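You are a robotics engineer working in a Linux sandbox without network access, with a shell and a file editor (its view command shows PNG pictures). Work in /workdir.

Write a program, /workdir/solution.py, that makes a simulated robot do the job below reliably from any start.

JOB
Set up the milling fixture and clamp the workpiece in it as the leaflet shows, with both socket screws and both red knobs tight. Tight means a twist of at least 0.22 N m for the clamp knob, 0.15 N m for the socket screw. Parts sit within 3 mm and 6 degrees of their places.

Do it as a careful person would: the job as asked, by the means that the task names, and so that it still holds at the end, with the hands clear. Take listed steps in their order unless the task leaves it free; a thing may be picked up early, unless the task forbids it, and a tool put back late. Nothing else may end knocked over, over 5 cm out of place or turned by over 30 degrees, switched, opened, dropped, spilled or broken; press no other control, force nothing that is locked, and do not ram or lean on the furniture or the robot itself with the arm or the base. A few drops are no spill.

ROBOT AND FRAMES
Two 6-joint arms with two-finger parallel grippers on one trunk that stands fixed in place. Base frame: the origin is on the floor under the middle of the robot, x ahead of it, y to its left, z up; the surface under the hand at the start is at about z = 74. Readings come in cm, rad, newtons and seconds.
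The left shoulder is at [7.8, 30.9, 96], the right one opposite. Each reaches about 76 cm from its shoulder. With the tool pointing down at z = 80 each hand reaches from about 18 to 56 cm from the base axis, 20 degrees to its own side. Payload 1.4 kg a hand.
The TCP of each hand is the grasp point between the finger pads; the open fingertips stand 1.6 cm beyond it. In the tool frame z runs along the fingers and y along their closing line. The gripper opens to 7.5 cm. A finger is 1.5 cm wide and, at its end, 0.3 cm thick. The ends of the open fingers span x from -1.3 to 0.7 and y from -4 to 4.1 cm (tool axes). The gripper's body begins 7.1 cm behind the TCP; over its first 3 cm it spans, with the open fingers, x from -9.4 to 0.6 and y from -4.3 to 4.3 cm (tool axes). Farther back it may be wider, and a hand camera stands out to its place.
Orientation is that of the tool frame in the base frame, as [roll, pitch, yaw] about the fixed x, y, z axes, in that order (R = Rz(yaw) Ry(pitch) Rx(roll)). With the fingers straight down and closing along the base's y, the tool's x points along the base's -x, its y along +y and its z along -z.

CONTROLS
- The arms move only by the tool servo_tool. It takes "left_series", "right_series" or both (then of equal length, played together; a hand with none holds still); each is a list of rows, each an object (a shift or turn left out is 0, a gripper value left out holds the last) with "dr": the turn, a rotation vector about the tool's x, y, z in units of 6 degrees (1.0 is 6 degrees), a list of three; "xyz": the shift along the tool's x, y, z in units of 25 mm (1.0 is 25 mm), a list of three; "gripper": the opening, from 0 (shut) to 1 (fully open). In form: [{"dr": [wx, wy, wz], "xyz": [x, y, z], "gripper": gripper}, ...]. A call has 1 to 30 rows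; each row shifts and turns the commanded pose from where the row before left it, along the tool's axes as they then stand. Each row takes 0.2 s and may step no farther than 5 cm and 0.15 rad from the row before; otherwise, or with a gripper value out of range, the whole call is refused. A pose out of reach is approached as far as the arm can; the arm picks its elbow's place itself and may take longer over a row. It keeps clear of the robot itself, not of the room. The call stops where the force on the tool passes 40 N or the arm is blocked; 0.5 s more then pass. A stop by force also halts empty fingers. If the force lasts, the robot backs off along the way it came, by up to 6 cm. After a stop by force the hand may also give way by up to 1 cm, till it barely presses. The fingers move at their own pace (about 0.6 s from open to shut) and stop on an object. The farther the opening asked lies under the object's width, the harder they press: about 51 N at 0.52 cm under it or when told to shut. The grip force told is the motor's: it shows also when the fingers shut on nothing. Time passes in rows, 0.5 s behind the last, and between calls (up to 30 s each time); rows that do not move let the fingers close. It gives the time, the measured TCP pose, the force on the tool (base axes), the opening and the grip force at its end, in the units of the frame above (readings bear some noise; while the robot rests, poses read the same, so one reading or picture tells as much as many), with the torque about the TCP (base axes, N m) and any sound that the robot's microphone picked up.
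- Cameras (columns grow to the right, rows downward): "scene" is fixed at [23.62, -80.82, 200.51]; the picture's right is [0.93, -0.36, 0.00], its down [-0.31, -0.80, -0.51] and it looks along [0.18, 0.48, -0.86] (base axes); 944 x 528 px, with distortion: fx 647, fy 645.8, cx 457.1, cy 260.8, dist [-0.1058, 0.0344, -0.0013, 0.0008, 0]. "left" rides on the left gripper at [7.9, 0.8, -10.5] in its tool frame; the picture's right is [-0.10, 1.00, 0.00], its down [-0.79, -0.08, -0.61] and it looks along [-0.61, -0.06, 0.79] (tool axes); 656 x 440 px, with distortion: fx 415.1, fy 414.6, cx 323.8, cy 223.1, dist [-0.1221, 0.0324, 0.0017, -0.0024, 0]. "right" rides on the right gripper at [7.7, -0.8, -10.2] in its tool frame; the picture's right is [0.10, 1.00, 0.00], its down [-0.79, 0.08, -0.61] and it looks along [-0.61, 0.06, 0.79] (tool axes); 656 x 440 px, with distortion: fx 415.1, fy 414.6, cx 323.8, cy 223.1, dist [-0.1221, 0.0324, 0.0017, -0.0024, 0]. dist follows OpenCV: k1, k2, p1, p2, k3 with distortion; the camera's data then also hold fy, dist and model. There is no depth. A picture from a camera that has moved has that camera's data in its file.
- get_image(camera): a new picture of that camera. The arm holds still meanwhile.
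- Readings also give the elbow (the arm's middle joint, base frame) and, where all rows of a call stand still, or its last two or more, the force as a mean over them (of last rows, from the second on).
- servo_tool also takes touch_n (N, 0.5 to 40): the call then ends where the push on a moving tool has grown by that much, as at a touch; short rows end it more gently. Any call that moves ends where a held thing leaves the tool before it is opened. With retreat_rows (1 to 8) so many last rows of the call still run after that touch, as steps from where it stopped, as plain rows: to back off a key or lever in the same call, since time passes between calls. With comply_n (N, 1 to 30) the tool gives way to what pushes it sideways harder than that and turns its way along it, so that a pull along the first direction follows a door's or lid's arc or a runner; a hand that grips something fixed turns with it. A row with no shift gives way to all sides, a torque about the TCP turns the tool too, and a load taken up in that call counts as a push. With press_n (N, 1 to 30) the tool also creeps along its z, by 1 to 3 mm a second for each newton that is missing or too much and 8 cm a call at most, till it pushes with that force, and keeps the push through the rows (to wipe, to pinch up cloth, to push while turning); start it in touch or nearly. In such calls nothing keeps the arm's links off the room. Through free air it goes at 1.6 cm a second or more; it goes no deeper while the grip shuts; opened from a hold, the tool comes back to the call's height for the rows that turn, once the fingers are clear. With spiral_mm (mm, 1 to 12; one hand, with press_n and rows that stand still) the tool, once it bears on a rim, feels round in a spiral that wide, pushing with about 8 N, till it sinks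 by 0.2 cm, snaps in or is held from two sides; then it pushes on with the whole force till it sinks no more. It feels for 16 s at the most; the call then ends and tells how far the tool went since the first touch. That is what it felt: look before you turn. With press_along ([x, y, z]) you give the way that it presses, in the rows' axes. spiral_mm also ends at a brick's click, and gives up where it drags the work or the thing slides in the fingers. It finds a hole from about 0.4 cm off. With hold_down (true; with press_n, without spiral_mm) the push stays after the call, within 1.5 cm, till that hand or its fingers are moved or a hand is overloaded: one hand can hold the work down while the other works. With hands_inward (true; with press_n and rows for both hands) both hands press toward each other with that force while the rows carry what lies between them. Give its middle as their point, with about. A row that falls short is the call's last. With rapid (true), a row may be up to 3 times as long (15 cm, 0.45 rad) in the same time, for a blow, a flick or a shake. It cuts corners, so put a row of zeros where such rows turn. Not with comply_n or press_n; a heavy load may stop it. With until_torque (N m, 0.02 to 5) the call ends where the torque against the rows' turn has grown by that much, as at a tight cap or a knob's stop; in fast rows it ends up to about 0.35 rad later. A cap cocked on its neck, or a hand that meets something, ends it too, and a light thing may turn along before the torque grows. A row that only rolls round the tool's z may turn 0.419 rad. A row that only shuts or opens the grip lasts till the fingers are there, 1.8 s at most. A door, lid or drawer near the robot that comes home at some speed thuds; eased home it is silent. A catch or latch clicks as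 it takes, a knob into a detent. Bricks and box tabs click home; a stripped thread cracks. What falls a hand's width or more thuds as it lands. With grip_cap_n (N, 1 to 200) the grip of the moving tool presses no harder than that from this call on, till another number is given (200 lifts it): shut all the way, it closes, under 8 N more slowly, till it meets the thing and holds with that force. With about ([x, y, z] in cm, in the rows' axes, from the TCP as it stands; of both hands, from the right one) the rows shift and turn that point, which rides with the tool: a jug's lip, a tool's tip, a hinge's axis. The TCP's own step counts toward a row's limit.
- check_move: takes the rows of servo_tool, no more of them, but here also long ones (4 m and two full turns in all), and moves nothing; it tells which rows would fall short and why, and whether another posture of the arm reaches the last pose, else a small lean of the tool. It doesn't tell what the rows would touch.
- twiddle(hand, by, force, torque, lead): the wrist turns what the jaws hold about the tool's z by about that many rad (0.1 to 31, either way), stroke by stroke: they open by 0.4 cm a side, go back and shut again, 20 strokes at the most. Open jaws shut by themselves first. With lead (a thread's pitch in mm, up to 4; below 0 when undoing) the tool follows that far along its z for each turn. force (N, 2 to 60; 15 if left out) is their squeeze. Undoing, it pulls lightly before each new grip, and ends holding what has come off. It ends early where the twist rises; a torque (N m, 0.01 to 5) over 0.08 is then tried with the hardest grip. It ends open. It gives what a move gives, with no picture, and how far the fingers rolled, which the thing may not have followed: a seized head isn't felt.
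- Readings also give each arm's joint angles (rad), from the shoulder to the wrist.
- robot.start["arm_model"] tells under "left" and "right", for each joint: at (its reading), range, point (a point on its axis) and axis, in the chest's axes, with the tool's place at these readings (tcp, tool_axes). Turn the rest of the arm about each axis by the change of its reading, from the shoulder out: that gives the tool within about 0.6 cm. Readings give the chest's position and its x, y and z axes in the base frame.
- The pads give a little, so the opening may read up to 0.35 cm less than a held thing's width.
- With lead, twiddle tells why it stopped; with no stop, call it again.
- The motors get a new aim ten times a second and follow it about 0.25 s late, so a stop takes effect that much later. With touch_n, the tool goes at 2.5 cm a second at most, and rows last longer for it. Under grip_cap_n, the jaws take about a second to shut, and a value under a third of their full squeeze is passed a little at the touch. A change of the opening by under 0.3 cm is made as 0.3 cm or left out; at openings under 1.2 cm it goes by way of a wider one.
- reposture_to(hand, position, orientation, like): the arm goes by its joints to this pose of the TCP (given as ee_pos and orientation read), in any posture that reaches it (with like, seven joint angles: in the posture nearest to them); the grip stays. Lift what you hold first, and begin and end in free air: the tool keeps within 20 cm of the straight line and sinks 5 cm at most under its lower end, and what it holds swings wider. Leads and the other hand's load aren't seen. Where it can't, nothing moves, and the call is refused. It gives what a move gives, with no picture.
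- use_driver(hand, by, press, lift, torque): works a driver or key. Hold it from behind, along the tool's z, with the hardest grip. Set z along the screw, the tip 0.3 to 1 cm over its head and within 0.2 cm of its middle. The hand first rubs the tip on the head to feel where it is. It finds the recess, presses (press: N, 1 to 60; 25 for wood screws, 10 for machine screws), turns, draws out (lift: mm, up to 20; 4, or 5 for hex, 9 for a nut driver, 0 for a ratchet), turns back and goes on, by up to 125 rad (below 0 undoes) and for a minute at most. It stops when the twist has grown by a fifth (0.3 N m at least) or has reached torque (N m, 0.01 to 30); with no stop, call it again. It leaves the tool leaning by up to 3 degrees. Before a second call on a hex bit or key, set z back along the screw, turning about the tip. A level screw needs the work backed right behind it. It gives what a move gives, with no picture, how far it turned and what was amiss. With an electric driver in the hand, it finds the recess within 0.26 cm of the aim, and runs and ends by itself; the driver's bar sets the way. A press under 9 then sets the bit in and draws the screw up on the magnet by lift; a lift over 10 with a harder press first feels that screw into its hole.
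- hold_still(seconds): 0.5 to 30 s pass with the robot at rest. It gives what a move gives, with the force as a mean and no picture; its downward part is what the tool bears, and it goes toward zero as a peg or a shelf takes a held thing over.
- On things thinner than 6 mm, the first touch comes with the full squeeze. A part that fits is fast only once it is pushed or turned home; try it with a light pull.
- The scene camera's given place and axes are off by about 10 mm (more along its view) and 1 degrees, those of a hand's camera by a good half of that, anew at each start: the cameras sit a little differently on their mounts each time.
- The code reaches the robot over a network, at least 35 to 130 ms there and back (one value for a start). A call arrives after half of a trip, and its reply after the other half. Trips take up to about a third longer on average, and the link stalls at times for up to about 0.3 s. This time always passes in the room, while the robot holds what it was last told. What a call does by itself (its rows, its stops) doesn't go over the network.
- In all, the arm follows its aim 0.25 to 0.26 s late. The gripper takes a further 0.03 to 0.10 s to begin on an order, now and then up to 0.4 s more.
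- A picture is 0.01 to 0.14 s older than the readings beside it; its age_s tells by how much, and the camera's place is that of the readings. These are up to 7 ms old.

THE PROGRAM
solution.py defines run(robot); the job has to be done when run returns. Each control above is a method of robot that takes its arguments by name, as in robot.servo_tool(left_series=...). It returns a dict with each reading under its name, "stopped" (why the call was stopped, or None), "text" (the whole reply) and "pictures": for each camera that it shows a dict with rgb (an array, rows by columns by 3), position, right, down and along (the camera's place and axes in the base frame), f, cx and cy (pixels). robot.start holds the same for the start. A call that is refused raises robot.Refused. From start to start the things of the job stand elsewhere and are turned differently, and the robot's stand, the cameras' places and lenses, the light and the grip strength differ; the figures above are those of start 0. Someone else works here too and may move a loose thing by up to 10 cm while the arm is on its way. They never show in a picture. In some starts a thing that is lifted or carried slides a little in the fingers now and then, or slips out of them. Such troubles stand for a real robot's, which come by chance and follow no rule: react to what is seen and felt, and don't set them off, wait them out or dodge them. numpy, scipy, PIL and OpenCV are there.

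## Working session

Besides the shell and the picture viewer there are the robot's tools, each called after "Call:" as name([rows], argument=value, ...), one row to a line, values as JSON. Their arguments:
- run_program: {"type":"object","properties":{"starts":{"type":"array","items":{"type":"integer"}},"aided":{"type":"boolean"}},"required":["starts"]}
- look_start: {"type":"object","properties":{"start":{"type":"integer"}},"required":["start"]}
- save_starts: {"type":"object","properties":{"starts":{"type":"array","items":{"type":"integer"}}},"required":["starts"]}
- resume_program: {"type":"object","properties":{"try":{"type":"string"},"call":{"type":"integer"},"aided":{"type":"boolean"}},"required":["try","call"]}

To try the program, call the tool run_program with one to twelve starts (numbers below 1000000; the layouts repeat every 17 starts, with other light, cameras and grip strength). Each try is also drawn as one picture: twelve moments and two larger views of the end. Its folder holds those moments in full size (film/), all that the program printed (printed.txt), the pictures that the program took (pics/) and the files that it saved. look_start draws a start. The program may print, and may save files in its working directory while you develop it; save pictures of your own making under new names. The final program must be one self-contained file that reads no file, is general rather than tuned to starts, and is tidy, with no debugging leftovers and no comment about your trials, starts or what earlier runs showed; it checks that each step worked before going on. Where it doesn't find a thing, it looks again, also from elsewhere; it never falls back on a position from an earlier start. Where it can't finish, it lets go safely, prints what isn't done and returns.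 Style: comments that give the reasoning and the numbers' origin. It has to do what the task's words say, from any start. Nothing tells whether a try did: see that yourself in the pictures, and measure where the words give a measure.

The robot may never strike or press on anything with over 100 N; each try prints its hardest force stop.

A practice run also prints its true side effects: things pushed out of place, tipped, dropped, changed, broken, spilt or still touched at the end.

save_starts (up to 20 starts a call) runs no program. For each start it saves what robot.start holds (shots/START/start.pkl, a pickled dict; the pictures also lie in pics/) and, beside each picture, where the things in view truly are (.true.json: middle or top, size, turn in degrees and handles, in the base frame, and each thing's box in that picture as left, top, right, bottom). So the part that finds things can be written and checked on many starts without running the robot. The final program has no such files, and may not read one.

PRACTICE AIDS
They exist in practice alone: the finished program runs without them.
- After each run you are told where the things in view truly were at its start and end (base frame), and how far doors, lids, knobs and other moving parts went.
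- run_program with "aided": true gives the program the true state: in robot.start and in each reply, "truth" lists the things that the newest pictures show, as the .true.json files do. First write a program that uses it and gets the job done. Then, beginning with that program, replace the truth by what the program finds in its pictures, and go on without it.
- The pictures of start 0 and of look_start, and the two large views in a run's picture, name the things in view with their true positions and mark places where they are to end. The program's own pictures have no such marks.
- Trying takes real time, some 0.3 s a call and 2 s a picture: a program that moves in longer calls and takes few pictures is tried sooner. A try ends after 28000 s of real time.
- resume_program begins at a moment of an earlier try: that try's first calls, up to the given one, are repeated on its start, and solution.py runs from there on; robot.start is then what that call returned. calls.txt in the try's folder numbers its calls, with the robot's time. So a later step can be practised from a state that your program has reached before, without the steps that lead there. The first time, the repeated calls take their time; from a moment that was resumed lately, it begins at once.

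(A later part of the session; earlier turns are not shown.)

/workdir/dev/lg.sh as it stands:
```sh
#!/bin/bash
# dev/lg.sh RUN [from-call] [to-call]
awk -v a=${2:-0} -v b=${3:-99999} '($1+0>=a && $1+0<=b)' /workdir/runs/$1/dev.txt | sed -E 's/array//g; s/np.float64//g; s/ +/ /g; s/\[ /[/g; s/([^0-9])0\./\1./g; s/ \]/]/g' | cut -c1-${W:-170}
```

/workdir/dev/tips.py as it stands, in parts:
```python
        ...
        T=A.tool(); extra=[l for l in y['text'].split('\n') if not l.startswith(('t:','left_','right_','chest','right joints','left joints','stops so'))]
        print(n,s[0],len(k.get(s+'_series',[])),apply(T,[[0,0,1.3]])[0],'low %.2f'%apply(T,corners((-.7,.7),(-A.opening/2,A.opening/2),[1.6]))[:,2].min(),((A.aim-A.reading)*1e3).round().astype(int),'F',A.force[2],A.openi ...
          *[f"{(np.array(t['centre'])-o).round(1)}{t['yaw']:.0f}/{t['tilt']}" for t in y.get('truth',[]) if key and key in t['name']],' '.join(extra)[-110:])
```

```bash
cd /workdir; sed -e 's/print(n,s\[0\],len/print(n,name[:4],(A.reading*1e3).round().astype(int),(A.aim*1e3).round().astype(int)[1:4],s[0],len/' -e "s/,'low %.2f'%apply(T,corners((-.7,.7),(-A.opening\/2,A.opening\/2),\[1.6\]))\[:,2\].min()//" dev/tips.py > dev/tips2.py; python3 dev/tips2.py 041_start59 288 324 2>&1 | cut -c1-150; grep -n "stair 1[0-9]\|stair [6-9]" runs/04[1]_*/dev.txt runs/039_*/dev.txt | cut -c1-170
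```

```text
288 serv [-142  880 1122  495   64   79] [ 840 1093  527] r 8 [ 15.82 -21.76   2.64] [ -9 -39 -29  32 -13  15] F -1.4 1.03 
289 serv [   37  1243   494  1595   821 -1263] [1272  473 1622] r 21 [6.47 2.74 8.26] [  6  29 -21  27  23 -18] F -0.1 1.03 
290 serv [   37  1274   499  1561   822 -1263] [1300  523 1533] r 7 [6.51 2.75 6.65] [  6  26  25 -28  21  -4] F 0.9 1.03 
293 serv [   38  1269   504  1504   821 -1267] [1273  515 1483] r 3 [7.37 2.87 6.42] [  4   3  11 -21   7  -4] F -1.3 1.03 
294 serv [   38  1269   514  1504   803 -1268] [1272  513 1496] r 3 [7.12 2.71 5.98] [  5   3  -1  -8 -15  -5] F 0.7 1.03 
295 serv [   38  1272   510  1495   810 -1267] [1272  524 1473] r 3 [7.31 2.77 5.95] [  4   1  14 -22  22  -7] F 0.1 1.03 
296 serv [   38  1266   516  1508   801 -1280] [1274  519 1521] r 3 [7.12 2.73 6.13] [  4   9   4  13 -15  -8] F -0.4 1.03 
297 serv [   38  1271   505  1516   810 -1265] [1268  525 1474] r 3 [7.08 2.73 6.18] [  4  -3  21 -42  22   9] F 0.1 1.03 
298 serv [   39  1269   508  1508   809 -1266] [1274  514 1472] r 3 [7.16 2.78 6.19] [  3   5   6 -36  24   6] F 0.4 1.03 
299 serv [   38  1271   510  1484   802 -1274] [1271  518 1466] r 3 [7.51 2.77 5.88] [  4   0   8 -19 -16 -11] F -0.3 1.03 
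300 serv [   39  1273   508  1502   803 -1272] [1274  519 1516] r 3 [7.23 2.76 5.89] [ 3  1 11 14 -3 -6] F -0.9 1.03 
303 serv [   39  1267   512  1491   820 -1273] [1271  528 1460] r 3 [7.43 2.9  6.26] [  4   4  16 -31  22  -5] F 0.4 1.03 
304 serv [   39  1273   501  1500   816 -1274] [1270  522 1511] r 3 [7.49 2.92 6.27] [  4  -3  21  11 -21  -4] F 0.0 1.03 
305 serv [   38  1272   504  1499   811 -1272] [1276  510 1518] r 3 [7.44 2.84 6.19] [  4   4   6  18 -20  -6] F 0.2 1.03 
306 serv [   39  1274   500  1505   811 -1272] [1274  514 1520] r 3 [7.39 2.85 6.18] [ 4  1 14 16 -5 -5] F -0.1 1.03 
307 serv [   39  1312   516  1495   813 -1275] [1349  510 1504] r 10 [6.67 2.86 4.22] [ 3 37 -6  9 -9 -1] F 0.9 1.03 
308 serv [   39  1316   521  1467   809 -1273] [1312  526 1454] r 3 [6.87 2.85 3.66] [  3  -3   5 -13 -19  -7] F 0.8 1.03 
309 serv [   40  1301   528  1465   810 -1274] [1264  531 1456] r 3 [6.95 2.89 4.1 ] [  3 -37   3  -9  -7  -4] F -1.1 1.03 
310 serv [   40  1305   550  1473   810 -1284] [1285  538 1492] r 3 [6.3  2.91 3.57] [  2 -20 -12  19 -25 -11] F -0.2 1.03 
311 serv [   39  1292   558  1476   810 -1282] [1252  560 1475] r 3 [6.26 2.83 3.96] [  3 -40   2  -1  -7  -5] F -0.7 1.03 
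312 serv [   40  1296   571  1479   809 -1282] [1277  568 1480] r 3 [5.86 2.85 3.64] [  3 -19  -3   0 -10  -5] F 0.2 1.03 
313 serv [   40  1278   582  1474   811 -1286] [1243  581 1483] r 3 [5.98 2.9  4.15] [  2 -36  -1   9 -11   0] F -1.5 1.03 
314 serv [   40  1280   588  1476   810 -1284] [1264  592 1477] r 3 [5.76 2.85 3.97] [  2 -16   3   0  -8  -7] F -1.5 1.03 
315 serv [   40  1275   602  1475   810 -1285] [1236  598 1480] r 3 [5.53 2.86 3.92] [  2 -39  -4   5 -10  -3] F -0.9 1.03 
316 serv [   40  1267   611  1473   810 -1284] [1228  612 1478] r 3 [5.47 2.86 4.07] [  2 -39   1   5 -10  -5] F -2.0 1.03 
317 serv [   41  1262   616  1471   811 -1285] [1223  620 1476] r 3 [5.43 2.96 4.21] [  1 -39   4   5 -10  -4] F -1.1 1.03 
318 serv [   41  1263   625  1466   813 -1285] [1247  626 1474] r 3 [5.32 2.94 4.05] [  1 -16   1   8 -11  -5] F -0.5 1.03 
319 serv [   42  1249   630  1466   814 -1287] [1214  635 1469] r 3 [5.37 3.07 4.54] [  0 -35   5   3 -10  -3] F -1.1 1.03 
320 serv [   43  1248   639  1466   813 -1286] [1236  639 1469] r 3 [5.14 3.12 4.43] [  0 -12   0   3  -9  -5] F -0.6 1.03 
321 serv [   42  1245   642  1465   813 -1286] [1205  649 1469] r 3 [5.14 3.09 4.45] [  0 -41   8   4 -10  -4] F -1.3 1.03 
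322 serv [   42  1245   648  1460   813 -1286] [1230  651 1468] r 3 [5.12 3.07 4.39] [  0 -15   3   9  -9  -5] F 0.6 1.03 
323 serv [   42  1238   652  1460   814 -1285] [1198  657 1463] r 3 [5.11 3.04 4.58] [  0 -40   6   2 -10  -5] F -0.7 1.03 
324 serv [   44  1196   653  1483   805 -1291] [1161  628 1524] r 5 [5.33 2.96 6.34] [  7 -35 -26  41 -17  -7] F -1.5 1.03 
runs/041_start56/dev.txt:20: 215    398   stair 11 [ 0.1  -0.27  2.16] [-2.2  0.2  3.1] S[-0.  -0.6  1.6]t2 B[-0.  -0.1 -0. ]y0t0
runs/041_start56/dev.txt:50: 335    595   stair 9 [0.12 0.27 2.22] [-0.1 -0.3  3.2] S[0.1 0.4 1.6]t2 B[ 0.1  0.1 -0. ]y0t0
runs/041_start56/dev.txt:51: 343    605   stair 7 [0.11 0.26 2.2 ] [-0.8  0.4  3.2] S[0.1 0.4 1.6]t2 B[ 0.1  0.1 -0. ]y0t0
runs/041_start56/dev.txt:56: 369    640   stair 10 [0.18 0.17 1.72] [-2.7 -1.4  3.4] S[0.2 0.4 1.6]t3 B[ 0.1  0.1 -0. ]y0t0
runs/041_start56/dev.txt:65: 404    684   stair 15 [ 0.16 -0.15  0.59] [ 4.1  0.6 -0.8] S[-0.  -0.1  0.8]t2 B[ 0.1  0.  -0. ]y0t0
runs/041_start56/dev.txt:69: 427    711   stair 15 [-0.06 -0.06  0.48] [ 2.3  0.6 -0.2] S[-0.2  0.   0.8]t2 B[-0.1 -0.1 -0. ]y-2t0
runs/041_start57/dev.txt:159:1306   2184   stair 9 [0.04 0.46 1.62] [-5.2 -1.3  4.1] S[-0.   3.6 -0.6]t0 B[-0.2  0.  -0. ]y-9t0
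runs/041_start57/dev.txt:160:1313   2193   stair 6 [0.06 0.49 1.65] [-1.7  0.1  3.6] S[-0.   3.6 -0.6]t0 B[-0.2  0.  -0. ]y-9t0
runs/041_start60/dev.txt:34: 282    504   stair 11 [-0.14  0.04  0.28] [-2.3  0.4  1.7] S[-0.   0.  -0.1]t0 B[-0.4  0.1 -0. ]y-9t0
runs/041_start62/dev.txt:52: 378    663   stair 15 [-0.63 -0.06  0.49] [-0.4  0.3  1.4] S[-0.7 -0.2  0.1]t4 B[-0.4 -0.1 -0. ]y-10t0
runs/041_start62/dev.txt:54: 390    677   stair 9 [ 0.15 -0.    0.5 ] [-0.7  0.4  0. ] S[ 0.2 -0.1  0.2]t2 B[-0.  -0.1 -0. ]y2t0
runs/039_start47/dev.txt:51: 324    577   stair 7 [ 0.13 -0.    2.  ] [-3.1  1.2  2.2] S[ 0.2 -0.3  1.6]t11 B[ 0.1 -0.1 -0. ]y1t0
runs/039_start47/dev.txt:57: 351    614   stair 14 [-0.19  0.06  1.43] [-3.  -0.9  3.3] S[-0.1 -0.2  1.6]t12 B[-0.  -0.1 -0. ]y0t0
runs/039_start47/dev.txt:61: 373    641   stair 9 [-0.4   0.23  1.48] [-2.4 -1.5  3.5] S[-0.3  0.   1.6]t12 B[-0.  -0.1 -0. ]y0t0
runs/039_start47/dev.txt:73: 421    704   stair 15 [-0.61  0.35  1.41] [ 0.6 -2.5  5.2] S[-0.6  0.2  1.6]t9 B[-0.  -0.1 -0. ]y1t0
runs/039_start47/dev.txt:74: 432    718   stair 10 [-0.66  0.35  1.42] [-1.9 -1.1  4. ] S[-0.6  0.2  1.6]t9 B[-0.  -0.1 -0. ]y1t0
runs/039_start47/dev.txt:103: 533    876   stair 6 [0.27 0.17 1.4 ] [-0.5  0.5  3.4] S[ 0.4 -0.2  1.6]t8 B[ 0.2 -0.1 -0. ]y4t0
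runs/039_start49/dev.txt:27: 254    423   stair 15 [-0.1  -0.29  1.72] [-1.7  1.4  5.1] S[0.1 0.4 1.6]t25 B[-0.1 -0.2 -0. ]y0t0
runs/039_start49/dev.txt:28: 263    434   stair 8 [-0.07 -0.16  1.68] [-2.3  1.3  5.4] S[0.1 0.5 1.6]t26 B[-0.1 -0.1 -0. ]y1t0
runs/039_start49/dev.txt:41: 308    489   stair 8 [ 0.16 -0.03  1.73] [-1.8  1.8  3.8] S[0.3 0.5 1.6]t26 B[-0.1 -0.1 -0. ]y0t0
runs/039_start49/dev.txt:48: 338    524   stair 7 [-0.23 -0.59  1.65] [-2.6  0.4  4.3] S[-0.2  0.   1.6]t25 B[-0.1 -0.1 -0. ]y1t0
runs/039_start49/dev.txt:49: 347    535   stair 8 [-0.25 -0.59  1.64] [-2.7  1.3  5.1] S[-0.2  0.   1.6]t25 B[-0.1 -0.1 -0. ]y1t0
runs/039_start49/dev.txt:61: 413    638   stair 13 [-0.81 -0.03  0.58] [-2.1  0.4  0.6] S[-0.5  0.   0.3]t6 B[-0.3 -0.1 -0. ]y4t0
runs/039_start51/dev.txt:22: 224    379   stair 6 [-0.28 -0.17  1.36] [-2.6  0.1  0.9] S[-0.2 -0.6  0.9]t13 B[ 5.3 -1.1 -1. ]y-84t20
runs/039_start51/dev.txt:23: 232    389   stair 7 [ 0.03 -0.06  1.4 ] [-1.6 -1.   0.4] S[ 0.1 -0.5  0.9]t13 B[ 5.3 -1.1 -1. ]y-84t20
runs/039_start51/dev.txt:24: 239    397   stair 6 [-0.    0.02  1.35] [ 1.1 -0.4  0.4] S[-0.  -0.4  0.9]t12 B[ 5.3 -1.1 -1. ]y-84t20
runs/039_start51/dev.txt:144: 862   1405   stair 7 [1.07 1.03 1.08] [-2.4  0.5  0.2] S[1.3 1.3 0.9]t2 B[ 1.   1.3 -0. ]y-12t0
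runs/039_start51/dev.txt:161: 919   1487   stair 7 [ 1.67 -0.5   1.75] [-3.2  3.   2.4] S[ 1.7 -0.5  1.6]t3 B[ 1.4 -0.3 -0. ]y0t0
runs/039_start51/dev.txt:170: 951   1527   stair 6 [ 1.53 -0.29  0.83] [-1.2  1.2  0.3] S[ 1.6 -0.2  0.6]t3 B[ 1.6 -0.2 -0. ]y-3t0
runs/039_start52/dev.txt:24: 236    432   stair 6 [-0.34  0.03  1.54] [ 0.3 -0.6  0.4] S[-0.2  0.   1. ]t3 B[-0.1  0.  -0. ]y0t0
runs/039_start52/dev.txt:53: 357    642   stair 8 [-0.21 -0.05  0.57] [-1.2 -0.8  1.1] S[-0.1  0.   0.6]t5 B[-0.   0.1 -0. ]y-3t0
runs/039_start53/dev.txt:24: 228    429   stair 6 [ 0.08 -0.31  2.09] [-1.6  1.9  2.9] S[ 0.2 -0.4  1.6]t2 B[-0.  -0.2 -0. ]y0t0
runs/039_start53/dev.txt:36: 295    529   stair 6 [0.14 0.43 1.03] [-0.5 -0.4  1.3] S[0.2 0.3 0.7]t1 B[ 0.2  0.3 -0. ]y-4t0
runs/039_start53/dev.txt:39: 309    546   stair 9 [-0.01  0.12  0.33] [ 0.1  0.5 -1.2] S[-0.   0.  -0.1]t0 B[ 0.1  0.1 -0. ]y6t0
runs/039_start53/dev.txt:73: 434    752   stair 14 [0.33 0.59 1.53] [-0.8 -0.4  4.9] S[0.3 0.7 1.6]t10 B[ 0.1  0.1 -0. ]y5t0
runs/039_start53/dev.txt:74: 444    765   stair 9 [0.36 0.57 1.54] [-0.4 -0.8  3.4] S[0.3 0.7 1.6]t10 B[ 0.1  0.1 -0. ]y5t0
runs/039_start53/dev.txt:80: 481    809   stair 15 [ 0.37 -0.14  1.51] [-0.6  0.3  4.1] S[ 0.3 -0.2  1.6]t1 B[ 0.1  0.1 -0. ]y5t0
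runs/039_start53/dev.txt:81: 496    827   stair 14 [ 0.42 -0.09  1.51] [-2.   0.1  3.2] S[ 0.4 -0.2  1.6]t1 B[ 0.1  0.1 -0. ]y6t0
runs/039_start53/dev.txt:113: 618   1005   stair 6 [0.25 0.35 2.02] [-2.   0.4  3.4] S[0.2 0.6 1.6]t7 B[-0.1  0.  -0. ]y1t0
runs/039_start53/dev.txt:114: 628   1017   stair 9 [0.23 0.51 2.01] [0.9 1.1 3.9] S[0.2 0.7 1.6]t8 B[-0.1  0.  -0. ]y1t0
runs/039_start53/dev.txt:122: 661   1056   stair 13 [ 0.41 -0.12  1.55] [-2.1 -0.1  3.6] S[ 0.5 -0.1  1.6]t0 B[-0.1  0.  -0. ]y1t0
runs/039_start53/dev.txt:123: 672   1070   stair 10 [ 0.41 -0.11  1.54] [-3.2 -1.   4. ] S[ 0.5 -0.1  1.6]t0 B[-0.1  0.  -0. ]y1t0
runs/039_start53/dev.txt:135: 728   1165   stair 6 [-0.28  0.06  1.63] [0.3 0.4 0.2] S[-0.2  0.   1. ]t1 B[-0.1 -0.1 -0. ]y0t0
runs/039_start53/dev.txt:138: 741   1182   stair 7 [-0.1   0.08  0.48] [-1.7 -0.3  0.8] S[-0.   0.  -0.1]t0 B[-0.  -0.1 -0. ]y1t0
runs/039_start54/dev.txt:37: 284    480   stair 15 [-0.35  0.09  0.09] [ 0.7 -0.6  0.6] S[ -1.5 -26.4  -3. ]t81 B[-0.3  0.  -0. ]y2t0
runs/039_start54/dev.txt:39: 303    503   stair 15 [-0.35  0.16  0.05] [0.2 0.4 0.6] S[ -1.5 -26.4  -3. ]t81 B[-0.1  0.  -0. ]y8t0
runs/039_start54/dev.txt:41: 322    526   stair 15 [-0.31  0.2   0.06] [-0.8 -0.3  1.2] S[ -1.5 -26.4  -3. ]t81 B[-0.2  0.1 -0. ]y8t0
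```

```bash
cd /workdir; cp -r dev/src /tmp/src_041; grep -hE "TROUBLE" runs/039_*/dev.txt runs/041_*/dev.txt | sed -E 's/^ *[0-9]+ +[0-9]+ //' | sort | uniq -c | sort -rn; grep -c "pull.*False" runs/039_*/dev.txt runs/041_*/dev.txt | tr '\n' ' '; echo; cat dev/ed.py; cat dev/src/78_moves.py
```

```text
      7 TROUBLE the socket screw won't go in
      6 TROUBLE the setting block won't go in
      4 TROUBLE the socket screw slipped out of the fingers
      3 TROUBLE the setting block slipped out of the fingers
      3 TROUBLE the setting block doesn't stay in its place
      3 TROUBLE a place can't be looked at
      2 TROUBLE travel stopped
      2 TROUBLE the strap clamp slipped out of the fingers
      2 TROUBLE the hand doesn't settle over its aim
      1 TROUBLE the workpiece slipped out of the fingers
      1 TROUBLE the socket screw doesn't catch its thread
      1 TROUBLE the shoulder pin won't go in
      1 TROUBLE the rest button won't go in
      1 TROUBLE the rest button slipped out of the fingers
      1 TROUBLE the heel post won't go in
      1 TROUBLE the heel post slipped out of the fingers
      1 TROUBLE the clamp knob won't go in
runs/039_start47/dev.txt:0 runs/039_start48/dev.txt:0 runs/039_start49/dev.txt:0 runs/039_start50/dev.txt:0 runs/039_start51/dev.txt:0 runs/039_start52/dev.txt:0 runs/039_start53/dev.txt:0 runs/039_start54/dev.txt:0 runs/041_start55/dev.txt:0 runs/041_start56/dev.txt:0 runs/041_start57/dev.txt:0 runs/041_start58/dev.txt:1 runs/041_start59/dev.txt:0 runs/041_start60/dev.txt:0 runs/041_start61/dev.txt:0 runs/041_start62/dev.txt:0 runs/041_start63/dev.txt:0 
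def sub(f,*pairs):
    p='/workdir/dev/src/'+f; s=open(p).read()
    for a,b in zip(pairs[::2],pairs[1::2]):
        assert s.count(a)==1,(f,a,s.count(a)); s=s.replace(a,b)
    open(p,'w').write(s)
def cut(f,a,b,new):
    p='/workdir/dev/src/'+f; s=open(p).read()
    i=s.index(a); j=s.index(b,i+1) if b else len(s); open(p,'w').write(s[:i]+new+s[j:])
# --------------------------------------------------------------------------- planning a part's way to its seat

TAKE_GAPE, LEAVE_GAPE = 1.4, .7     # how much wider than the part the fingers are, coming and going
RELAY_COST = 6.


def hover(shape, T):
    """How far over its grip the hand looks at a part: with the fingertips well over its top."""
    return max(3.5, np.ptp(apply(T, shape.points)[:, 2]) + 1.2)


def toll(shape, T):
    """The cost of putting a part down: on a narrow foot it is easily knocked over."""
    up = T[..., 2, 2]
    return RELAY_COST + 3 * (up > .9) * (shape.pieces[0].half[0] < .6) + 5 * (abs(up) > .9) * (shape is SCREW)


def reach(arm, places):
    return norm((places - apply(arm.stand, [arm.chain.base]))[..., :2])


class Move:
    """An arm brings a thing from the pose `start` to `end`, which may be a seat's.

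    `grip` is the tool's pose in the thing's frame, `width` the thing's between the fingers.
    """

    def __init__(self, thing, start, arm, grip, width, end, seat=None, gape=TAKE_GAPE):
        self.thing, self.start, self.end, self.seat = thing, start, end, seat
        self.arm, self.grip, self.width, self.gape = arm, grip, width, gape


class Slide(Move):
    """A fingertip slides a thing by a `stroke` over the table, its aim `press` cm too low."""

    def __init__(self, thing, arm, tool, opening, end, stroke, press):
        super().__init__(thing, thing.T, arm, inv(thing.T) @ tool, opening, end)
        self.stroke, self.press = stroke, press


class Stop:
    """A pose in which a part may be taken or left, with the cost of each arm's grips there."""

    def __init__(self, cell, shape, T, thing=None, seat=None):
        self.cell, self.shape, self.T, self.thing, self.seat = cell, shape, T, thing, seat
        self.own = np.concatenate([grips.costs for _ in cell.arms for grips in GRIPS[shape]])
        self.rate(bool(thing or seat))

    def rate(self, exactly, without=()):
        gape, rises = TAKE_GAPE, np.array([0, .7, 1]) * hover(self.shape, self.T)
        if self.seat:
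            gape, rises = LEAVE_GAPE, np.linspace(0, self.seat.entry - self.T[2, 3] + 1, 3)
        rated = [stances(arm, grips, self.T, gape, self.cell.obstacles(arm, (self.thing, *without)) if exactly else None, rises)
                 for arm in self.cell.arms for grips in GRIPS[self.shape]]
        self.costs, self.twins = map(np.concatenate, zip(*rated))
        self.exact = exactly

    def move(self, index, end=None, seat=None):
        """The move that starts here with one of the grips."""
        start = self.twins[index]
        for arm, grips in itertools.product(self.cell.arms, GRIPS[self.shape]):
            if index < len(grips.poses):
                return Move(self.thing, start, arm, grips.poses[index], grips.width, end, seat)
            index -= len(grips.poses)


def sources(cell, things, worst):
    """The stops at which things can be taken at a cost under `worst`.

    Failing that, the pads may meet a round one that lies 18 degrees askew; shutting, they square it up.
    """
    def usable(stops):
        for stop in stops:
            stop.costs[stop.costs > worst] = np.inf
        return [stop for stop in stops if np.isfinite(stop.costs).any()]

    return (usable([Stop(cell, thing.shape, thing.T, thing) for thing in things])
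            or usable([Stop(cell, thing.shape, about(thing.middle, turn(2, rad(angle))) @ thing.T, thing)
                       for thing in things if not thing.shape.folds and abs(thing.T[2, 2]) < .9 for angle in (18, -18)]))


def table_spots(cell, shape, step, without=()):
    """Places on the table that have room for a shape, and how much (up to 5 cm)."""
    spots = corners(np.arange(-16, 18, step), np.arange(-50, 51, step), [TABLE])
    room = np.min([thing.distance(spots + .5 * EZ) for thing in cell.obstacles(cell.arms[0], without)], 0) - shape.radius
    rolling = (spots[:, 0] - (TABLE_MIDDLE - TABLE_HALF)[0]) / 2 - 2 if shape not in FLAT else np.inf      # toward the table's edge
    return spots[room > 1], np.minimum(np.minimum(room, rolling), 5)[room > 1]


def awkwardness(arm, places):
    """At about 39 cm from its shoulder a hand can lean the most ways."""
    return .25 * np.maximum(abs(reach(arm, places) - 39), 3)


def relay_spots(cell, shape):
    """Roomy places on the table: one handy for each arm, and two for both."""
    spots, room = table_spots(cell, shape, 1.)
    awkward, chosen = [awkwardness(arm, spots) for arm in cell.arms], []
    for bother in (*awkward, np.maximum(*awkward), np.maximum(*awkward)):
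        chosen.append(spots[(room - bother).argmax()])
        room[norm(spots - chosen[-1]) < 5] = -np.inf
    return chosen


def plan(cell, seat, starts):
    """The first move of the cheapest way from one of the stops to a seat, or None.

    Where no single grip suits both ends, the part is put down in between, up to three times:
    for the other arm, or to be turned. Those stops are rated roughly until a plan uses them.
    """
    shape = seat.shape
    goal, relays = Stop(cell, shape, seat.at(seat.lowest), starts[0].thing, seat), []
    if min((start.costs + goal.own + goal.costs).min() for start in starts) > RELAY_COST + 7:
        relays = [Stop(cell, shape, shape.resting(R, spot)) for spot in relay_spots(cell, shape) for R in shape.attitudes(15)]
    stops = [goal] + relays
    tolls = np.array([0] + [toll(shape, stop.T) for stop in relays])
    while True:
        costs = np.array([stop.costs for stop in stops])
        onward, after = np.r_[0, np.full(len(relays), np.inf)], np.zeros(len(stops), int)
        for _ in range(4):
            leave = costs + (tolls + onward)[:, None]       # the cost from leaving it there with each grip
            where, rest = leave.argmin(0), leave.min(0) + goal.own
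            grip = (costs + rest).argmin(1)
            onward[1:], after[1:] = (costs + rest).min(1)[1:], where[grip][1:]
        start = min(starts, key=lambda start: (start.costs + rest).min())
        index = (start.costs + rest).argmin()
        if np.isinf(start.costs[index] + rest[index]):
            return None
        chain = [where[index]]
        while chain[-1] and len(chain) < 5:
            chain.append(after[chain[-1]])
        rough = [stops[k] for k in chain if not stops[k].exact]
        if not rough:
            DEV['plan'] = f'cost {start.costs[index] + rest[index]:.1f} r{len(chain) - 1}'
            return start.move(index, stops[chain[0]].twins[index], stops[chain[0]].seat)
        for stop in rough:
            stop.rate(True, [start.thing])


def landings(cell, move):
    """Poses on the table in which a move's part can be left, held as it is; the best first, with their costs."""
    arm, shape = move.arm, move.thing.shape
    spots, room = table_spots(cell, shape, 3., [move.thing])
    # A screw taken from its head can't be laid quite flat; it falls the last 24 degrees.
    rests = shape.rests + ([turn(1, rad(105))] if shape is SCREW and move.start[2, 2] < -.9 else [])
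    lying = np.concatenate([twins(shape, shape.resting(R, np.zeros(3))) for R in shape.attitudes(15, rests)])
    ends = shifted(lying, spots[:, None])
    tools = ends @ move.grip
    slack = np.minimum(*(arm.slack(arm.angles(shifted(tools, rise * EZ))) for rise in (0, hover(shape, lying[0]))))
    cost = ((np.min([awkwardness(either, spots) for either in cell.arms], 0) - room)[:, None] + toll(shape, lying)
            + np.where((slack > .04) & (tools[..., 2, 2] < -.3), .12 / np.maximum(slack, .04), np.inf))
    best = cost.ravel().argsort()[:min(np.isfinite(cost).sum(), 1500)]
    if not len(best):
        return []
    ends, tools = ends.reshape(-1, 4, 4)[best], tools.reshape(-1, 4, 4)[best]
    balls, things = hand_balls(min(move.width + TAKE_GAPE, FULL_OPENING), move.width), cell.obstacles(arm, [move.thing])
    cost = cost.ravel()[best] + np.maximum(*(cramp(arm, shifted(tools, rise * EZ), balls, things) for rise in (.2, 2.5)))
    return [(cost[k], ends[k]) for k in cost.argsort() if np.isfinite(cost[k])]


def fetch(cell, starts):
    """A move that only brings a part to a handier place on the table, or None."""
    options = []
    for start in starts:
        costs = start.costs + start.own
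        count = min(np.isfinite(costs).sum(), 120)
        for index in costs.argsort()[:count:count // 8 + 1]:
            move = start.move(index)
            for cost, move.end in landings(cell, move)[:1]:
                options.append((cost + costs[index], move))
    DEV['plan'] = 'fetch'
    return min(options, key=lambda option: option[0], default=(0, None))[1]


def leanings(arm, place, leans, rolls):
    """Tool axes for a hand that works at a place, leaning outward and rolled by so many degrees."""
    outward = place - apply(arm.stand, [arm.chain.base])[0]
    return attitude(*corners(np.arctan2(outward[1], outward[0]) + rad(np.arange(-48, 49, 12)), rad(leans), rad(rolls)).T)


def snatch(cell, thing):
    """A move that fetches a standing peg from beyond the reach of a square grip, or None.

    A hand that is rolled can lean farther before its body meets the table. Its fingers then
    come down slanting, and so wider open, and tip the peg by up to 40 degrees as they shut.
    """
    grips, gape, options = GRIPS[thing.shape][0], 2.4, []
    collar, balls = apply(thing.T, [[0, 0, grips.top - .2]])[0], hand_balls(grips.width + gape)
    for arm, x in itertools.product(cell.arms, (0, .3)):
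        R = leanings(arm, collar, np.arange(50, 67, 2), np.arange(-60, 61, 3))
        tools = pose(collar - R @ [x, 0, 1], R)
        slack, slant = arm.slack(arm.angles(tools)), abs(R[:, 2, 1])
        for k in np.nonzero((slack > .04) & (slant < .65))[0]:
            way = shifted(tools[k], np.outer(np.arange(0, 5, .5), EZ))
            cost = .12 / slack[k] + 3 * slant[k] + cramp(arm, way, balls, cell.obstacles(arm, [thing])).max()
            if np.isfinite(cost) and (room := clearance(apply(way, balls[:, :3]), balls[:, 3], [thing]).min()) > .1:
                tipped = about(collar, rot(unit(np.cross(R[k, :, 1], EZ)) * np.arcsin(R[k, 2, 1]))) @ thing.T
                options.append((cost + .4 / room, Move(thing, tipped, arm, inv(tipped) @ tools[k], grips.width, None, gape=gape)))
    for _, move in sorted(options, key=lambda option: option[0])[:5]:
        for _, move.end in landings(cell, move)[:1]:
            DEV['plan'] = 'snatch %.1f' % min(o[0] for o in options)
            return move
    return None


def remoteness(cell, shape, T, things):
    """A rating of how hard a part is to get at, which also holds where it can't be gripped.

    It counts how far out the wrist has to be, with the hand leaning up to 50 degrees, and
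    how deep other things stand in the cone that the leaning hand fills.
    """
    tools = np.concatenate([(twins(shape, T)[:, None] @ grips.poses[::7]).reshape(-1, 4, 4) for grips in GRIPS[shape]])
    awry = np.maximum(tools[:, 2, 2] + .64, abs(tools[:, 2, 1]) - .1)
    wrists = apply(tools[awry <= max(awry.min(), 0)], [[0, 0, -20]])
    far, arm = min(((reach(arm, wrists).min(), arm) for arm in cell.arms), key=lambda x: x[0])
    back, lengths = unit(level(apply(arm.stand, [arm.chain.base])[0, :2] - T[:2, 3])), np.arange(4, 17, 2)
    cone = T[:3, 3] + np.outer(lengths, unit(back + EZ))
    return .4 * max(far, 38) - clearance(cone[None], .5 * lengths, things, -np.inf, 0)[0]


def dragged(thing, point, way, facing=None):
    """A thing's poses, cm by cm, while a point of it is taken straight along `way`.

    The table's friction acts near its rim, so it swings round like a trailer. On a side
    with the inward normal `facing`, a finger slips once its push slants by 35 degrees.
    """
    poses = [thing.T]
    for travelled in range(14):
        lever = level((point + travelled * way - apply(poses[-1], [thing.shape.middle])[0])[:2])
        swing = np.cross(lever, way)[2] / ((.8 * thing.shape.radius) ** 2 + lever @ lever)
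        if facing is not None:
            if unit(way - swing * np.cross(EZ, lever)) @ facing < .82:
                break
            facing = turn(2, swing) @ facing
        poses.append(shifted(about(point + travelled * way, turn(2, swing)) @ poses[-1], way))
    return poses


def shoves(thing):
    """Ways to slide a thing: price, spots for the fingertips, direction, pressure (cm) and the thing's poses.

    Pushing from behind is the surest. What is too far for that is hooked by its largest hole; so far
    out, the arm presses with only 1 to 2 N for each cm that its aim lies too low.
    """
    shape, points = thing.shape, apply(thing.T, thing.shape.points)
    sides = ConvexHull(points[:, :2]).equations
    for way in circle(24):
        for x, y, radius in shape.holes[:1] if shape in FLAT else ():
            point = apply(thing.T, [[x, y, shape.height]]) + max(radius - .8, 0) * way
            yield 3, point, way, 5 if shape is WORKPIECE else 2.2, dragged(thing, point[0], way)
        across = np.cross(EZ, way)
        for share in (-.6, 0, .6) if shape.radius > 3 else (0,):
            start = level(thing.middle[:2], TABLE) + share * ((points - thing.middle) @ across).max() * across
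            slopes = np.minimum(sides[:, :2] @ way[:2], -1e-9)
            depths = np.where(slopes < -1e-6, -sides @ [*start[:2], 1] / slopes, -np.inf)
            point, facing = start + depths.max() * way, -level(sides[depths.argmax(), :2])
            yield 0, point - np.outer([1, 1.7, 2.5], way), way, 0, dragged(thing, point, way, facing if shape.radius > 3 else None)


def sliding_grip(cell, arm, opening, thing, spots, end):
    """The cost, first pose and stroke of the hand whose lower fingertip goes best from one of the spots to `end`."""
    R = leanings(arm, thing.middle, np.r_[0:30:10, 30:66:4], np.arange(-120, 121, 15))
    tools, strokes = pose(spots[:, None] - lowest_corner(R, opening), R).reshape(-1, 4, 4), np.repeat(end - spots, len(R), 0)
    shares = np.linspace(1, 0, int(norm(strokes).max() / 2.5) + 2, endpoint=False)
    stages = [shifted(tools, .2 * EZ + step) for step in (0, hover(thing.shape, thing.T) * EZ, *np.multiply.outer(shares, strokes))]
    slack = np.min([arm.slack(arm.angles(stage)) for stage in stages], 0)
    cost = .5 * norm(strokes) - .5 * norm(strokes[0]) + 2 + 2 * tools[:, 2, 2] + np.where(slack > .02, .08 / np.maximum(slack, .02), np.inf)
    for k, stage in enumerate(stages):
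        if (open := np.isfinite(cost)).any():
            cost[open] += cramp(arm, stage[open], hand_balls(opening), cell.obstacles(arm, [thing] * (k > 1))) * 2 / len(stages)
    return cost.min(), tools[cost.argmin()], strokes[cost.argmin()]


def slide_plan(cell, thing):
    """A move that slides or turns a part on the table so that it is easier to take, or None."""
    shape, things, options = thing.shape, cell.obstacles(cell.arms[0], [thing]), []
    for price, spots, way, press, poses in shoves(thing):
        X = apply(np.array(poses), shape.skin[::3])
        room = np.minimum(clearance(X, np.zeros(X.shape[1]), things, -np.inf, 4), (TABLE_HALF - abs(X[..., :2] - TABLE_MIDDLE)).min((1, 2)) - 5)
        free = np.cumprod(room >= min(room[0] - .2, 1.2)).sum() - 1
        lengths = (8, 14) if press else (3, 6, 9, 14)        # a hook needs some way to take hold
        for length in {min(length, free) for length in lengths if free >= lengths[0]}:
            been = sum(norm(gap(poses[length], T) * [1, 1, 0, 8, 8, 8]) < 3 for T in cell.slid_from)
            rating = price + remoteness(cell, shape, poses[length], things) - .4 * room[length] + .05 * length + 3 * been
            options.append((rating, spots, spots[0] + (length + .5) * way, press, poses[length]))
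    moves = []
    for rating, spots, end, press, T in sorted(options, key=lambda option: option[0]):
        if len(moves) > 25 or any(total < rating + 3 for total, _ in moves):
            break
        for arm in cell.arms:
            # An open finger reaches round a tall thing, beside the hand; a hook takes the shut ones.
            for opening in (0,) if press else (0, FULL_OPENING):
                cost, tool, stroke = sliding_grip(cell, arm, opening, thing, spots, end)
                if np.isfinite(cost):
                    ease = min(Stop(cell, shape, T, thing).costs.min(), 10)
                    moves.append((rating + cost + ease + 2 * bool(opening), Slide(thing, arm, tool, opening, T, stroke, press)))
                    break
    DEV['plan'] = 'slide %.1f' % min([m[0] for m in moves], default=0)
    return min(moves, key=lambda option: option[0], default=(0, None))[1]
```

```bash
cd /workdir; for x in "55 1095 1170" "56 1060 1116" "62 815 868"; do set -- $x; echo "--- $1"; W=150 dev/lg.sh 041_start$1 $2 $3 | grep -vE "poise" | cut -c1-135| head -34; done
```

```text
--- 55
1097 2041 stroke 6.0 o 3.50 [. -.01 .01 .07 .2 .43]
1101 2046 == ck 1101 clamp knob
1106 2055 sight clamp knob right cost 1.4 r0 lean 24 q [.83 .83 .27] off [-.02 .06 .2] ERR[-.09 .1 .2] y19 t0 #75
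1110 2062 grip miss [.01 .01 .06] opening 3.47
1115 2071 hand .95 [.16 -.02 .5] reg 106 .95 [.01 -.11 .05] at [.04 -.21 1.41] ERR[.04 -. .24] y60 t1 #76
1123 2083 probe [.16 .07 .17] [-2.2 -1. 5.3]
1124 2086 probe [.23 -.08 .16] [-1.8 -.1 4.8]
1128 2091 hand .94 [.01 -. .1] reg 103 .95 [.1 .01 .04] at [.21 .15 .92] ERR[.01 -.01 .25] y61 t2 #77
1133 2099 probe [.16 -.09 -.05] [-3.4 -1.5 6.7]
1134 2102 probe [.17 -.08 -.04] [-3.7 -1.5 4.9]
1139 2108 hand .90 [-. .02 .46] reg 112 .94 [.04 .06 .] at [.02 -.03 .93] ERR[.01 -.02 .26] y62 t0 #78
1141 2112 probe [.1 -. -.07] [-4.3 1.5 5.1]
1142 2116 probe [.11 -.02 -.08] [-4.6 1.2 5.]
1146 2121 hand .85 [-.02 .02 1.29] reg 101 .94 [.06 .04 .04] at [.18 .06 1.06] ERR[.08 -.03 .29] y61 t0 #79
1153 2131 probe [-.07 .28 .24] [-1. .1 4.8]
1154 2134 probe [.12 -.04 .06] [-.1 -.3 5.2]
1158 2140 hand .63 [-.01 .03 -1.03] reg 98 .95 [.03 .05 .] at [.2 .12 1.26] ERR[.08 -.06 .29] y63 t0 #80
1164 2148 probe [.39 -.21 .2] [-2.5 .9 5.2]
1165 2151 probe [.63 -.81 .21] [-.8 .9 5.3]
1167 2156 TROUBLE the clamp knob won't go in
--- 56
1062 1957 probe [1.22 -.16 .55] [-1.9 1.3 1.5]
1063 1960 probe [1.42 -.01 .69] [-2. .1 1.7]
1068 1966 hand .00 [. . .] reg 205 .55 [-.01 .04 -.22] at [1.42 -.17 .96] ERR[. -.15 .16] y8 t4 #71
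1075 1975 hand .00 [. . .] reg 208 .58 [.02 .03 -.2] at [.48 -.31 .85] ERR[-.05 -.06 .15] y9 t2 #72
1077 1979 probe [1.22 -.32 .63] [-1.9 .8 1.6]
1078 1982 probe [1.12 -.23 .59] [-.8 .6 1.4]
1082 1988 hand .00 [. . .] reg 232 .59 [.01 .08 -.17] at [.76 -.03 1.47] ERR[.01 -.14 .17] y9 t2 #73
1090 1999 probe [.72 .34 .4] [-1.5 .5 .2]
1091 2002 probe [.67 .48 .32] [-1. .6 1.4]
1095 2008 hand .00 [. . .] reg 273 .56 [.04 .11 -.17] at [-.38 1.23 1.27] ERR[-.03 -.15 .17] y10 t2 #74
1101 2015 hand .00 [. . .] reg 215 .59 [.02 .04 -.23] at [.45 -.61 .86] ERR[.01 -.09 .16] y10 t2 #75
1109 2026 probe [1.44 -.57 1.12] [-2.4 .3 1.9]
1110 2029 probe [1.69 -.54 .83] [-2. 1.2 1.9]
1113 2035 TROUBLE the heel post won't go in
--- 62
 818 1436 probe [-.04 .08 -.07] [-2.4 1.3 3.2]
 819 1439 probe [.28 -.11 -.34] [.1 .2 .1]
 821 1444 down [.31 -.08 .55] [-3.3 2.6 9.1]
 824 1449 down [.44 .05 .56] [-3.3 2.4 6.8]
 829 1456 hand .71 [.08 -.23 -2.1] reg 0 .00 [-.01 .12 -.03] at ERR[.13 -.01 .03] y-120 t4 #35
 833 1460 hand .72 [.02 -.03 .02] reg 184 .59 [-.01 .14 -.06] at [.16 .03 1.13] ERR[.08 -.03 -.03] y-119 t3 #36
 838 1468 probe [-.15 .05 .06] [-3.1 1.2 4.3]
 839 1471 probe [-.11 .09 .07] [-1.5 .5 3.5]
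 843 1476 hand .71 [-.01 .02 .25] reg 144 .48 [. .09 -.04] at [-.02 .05 .99] ERR[.1 -.04 -.06] y-119 t0 #37
 852 1487 hand .67 [.01 -.03 -.17] reg 161 .52 [.01 .08 -.07] at [.72 -.46 1.38] ERR[.08 -. .03] y-119 t2 #38
 853 1490 probe [.33 -.1 .05] [-1.6 1.8 4.2]
 854 1492 probe [.4 -.01 .04] [-2.6 2.1 3.8]
 858 1498 hand .81 [-. . -.03] reg 157 .50 [-.02 .08 -.07] at [.59 .19 1.31] ERR[.16 -.01 -.04] y-118 t2 #39
 862 1504 probe [-.38 .06 .05] [-.7 1.8 4.]
 863 1507 probe [-.32 .12 .04] [-1.2 1.4 3.7]
 866 1513 TROUBLE the shoulder pin won't go in
```

```bash
cd /workdir; W=190 dev/lg.sh 041_start60 1225 1246; python3 dev/tips2.py 041_start60 1236 1242 | cut -c1-260; echo; W=190 dev/lg.sh 041_start61 980 1000;  python3 dev/tips2.py 041_start61 990 997 | cut -c1-260
```

```text
1225 2056 down [-.19 -.29 .33] [-4.3 .9 3.5]
1230 2063 hand .00 [. . .] reg 0 .00 [-.22 .07 -.04] at ERR[-.15 -.15 -.1] y-130 t3 #73
1237 2071 check .83 [.08 -.06] .00 ERR[.08 -.06 -.] y-128 t0 #74
1237 2071 == ck 1237 workpiece
1239 2077 STOPPED stopped in row 14 (left hand): the arm was blocked; the commanded pose is now the measured one
1240 2078 TROUBLE travel stopped
1245 2088 sight workpiece left cost 4.5 r0 lean 36 q [.43 .43] off [.18 .08 -.25] ERR[.06 .06 -.25] y119 t0 #75
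1238 serv [ -968  1270   438  1021   568 -1960] [1213  448 1085] l 1 [  1.03 -12.28   5.1 ] [ 10 -57  10  64  51  19] F -4.4 6.94 
1239 serv [ -622  1151   390  1088  -314 -1399] [1151  390 1088] l 23 [ 5.18 -6.77  7.03] [0 0 0 0 0 0] F 0.3 6.97 stopped in row 14 (left hand): the arm was blocked; the commanded pose is now the measured one
1240 repo [ -623  1151   372  1089  -313 -1412] [1151  390 1088] l 0 [ 5.52 -7.05  7.68] [ 0  0 18 -1 -1 13] F 0.7 6.97 
1241 serv [ -621  1115   260  1222  -314 -1413] [1078  259 1248] l 5 [ 5.29 -6.65 12.3 ] [ -1 -37  -2  25   0  13] F 0.3 6.97 
1242 serv [  11 1146  503 1072 -547 -966] [1105  503 1083] l 19 [12.98 24.45  4.04] [-10 -41   0  12 -21  23] F -1.5 6.97 

 981 1748 hand .96 [-.02 .02 -.02] reg 191 .57 [-.04 -.05 -.06] at [.24 -.3 1.09] ERR[.05 .02 -.01] y162 t1 #52
 981 1748 poise 0 [.02 .02] [.5 .8 .] 1.19
 982 1750 probe [.07 .02 -.5] [-1.1 .7 -.2]
 983 1752 down [.03 .02 .] [-1.7 1.4 5.1]
 985 1754 hand .74 [-.03 .03 -.19] reg 0 .00 [-.04 -.05 -.06] at ERR[.07 -.03 .02] y162 t0 #53
 992 1762 check .85 [.05 -.01] .00 ERR[.05 -.01 -.] y162 t0 #54
 992 1762 == ck 992 workpiece
 994 1768 STOPPED stopped in row 19 (left hand): the arm was blocked (hand on something outside); the commanded pose is now the measured one
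 995 1769 TROUBLE travel stopped
1000 1780 sight workpiece left cost 5.1 r0 lean 37 q [.53 .53] off [.08 -.15 -.09] ERR[.01 .04 -.09] y124 t0 #55
990 repo [-916 1120  597  840  412  503] [1072  596  850] l 0 [  0.21 -10.95   5.28] [  6 -48  -1   9 -16 -14] F -0.4 2.26 
993 serv [-922 1114  600  819  375  504] [1072  596  850] l 1 [ -0.34 -12.23   5.63] [ 13 -42  -3  31  21 -16] F -2.0 6.93 
994 serv [-749 1123  518  962 -363   91] [1123  518  962] l 29 [ -1.94 -10.96   7.06] [0 0 0 0 0 0] F 2.6 6.93 ow 19 (left hand): the arm was blocked (hand on something outside); the commanded pose is now the measured one
995 repo [-759 1125  515  961 -344  114] [1123  518  962] l 0 [ -2.26 -11.39   6.99] [ 10  -1   3   1 -20 -24] F 0.9 6.96 
996 serv [-757 1133  392 1095 -350  103] [1150  350 1138] l 5 [ -2.41 -11.16   9.56] [  7  17 -42  42 -13 -13] F -0.8 6.96 
997 serv [  139  1228   357  1339  -573 -1106] [1234  395 1326] l 26 [15.   36.8   4.47] [ -2   7  38 -12 -18 -25] F -0.1 6.96 
```

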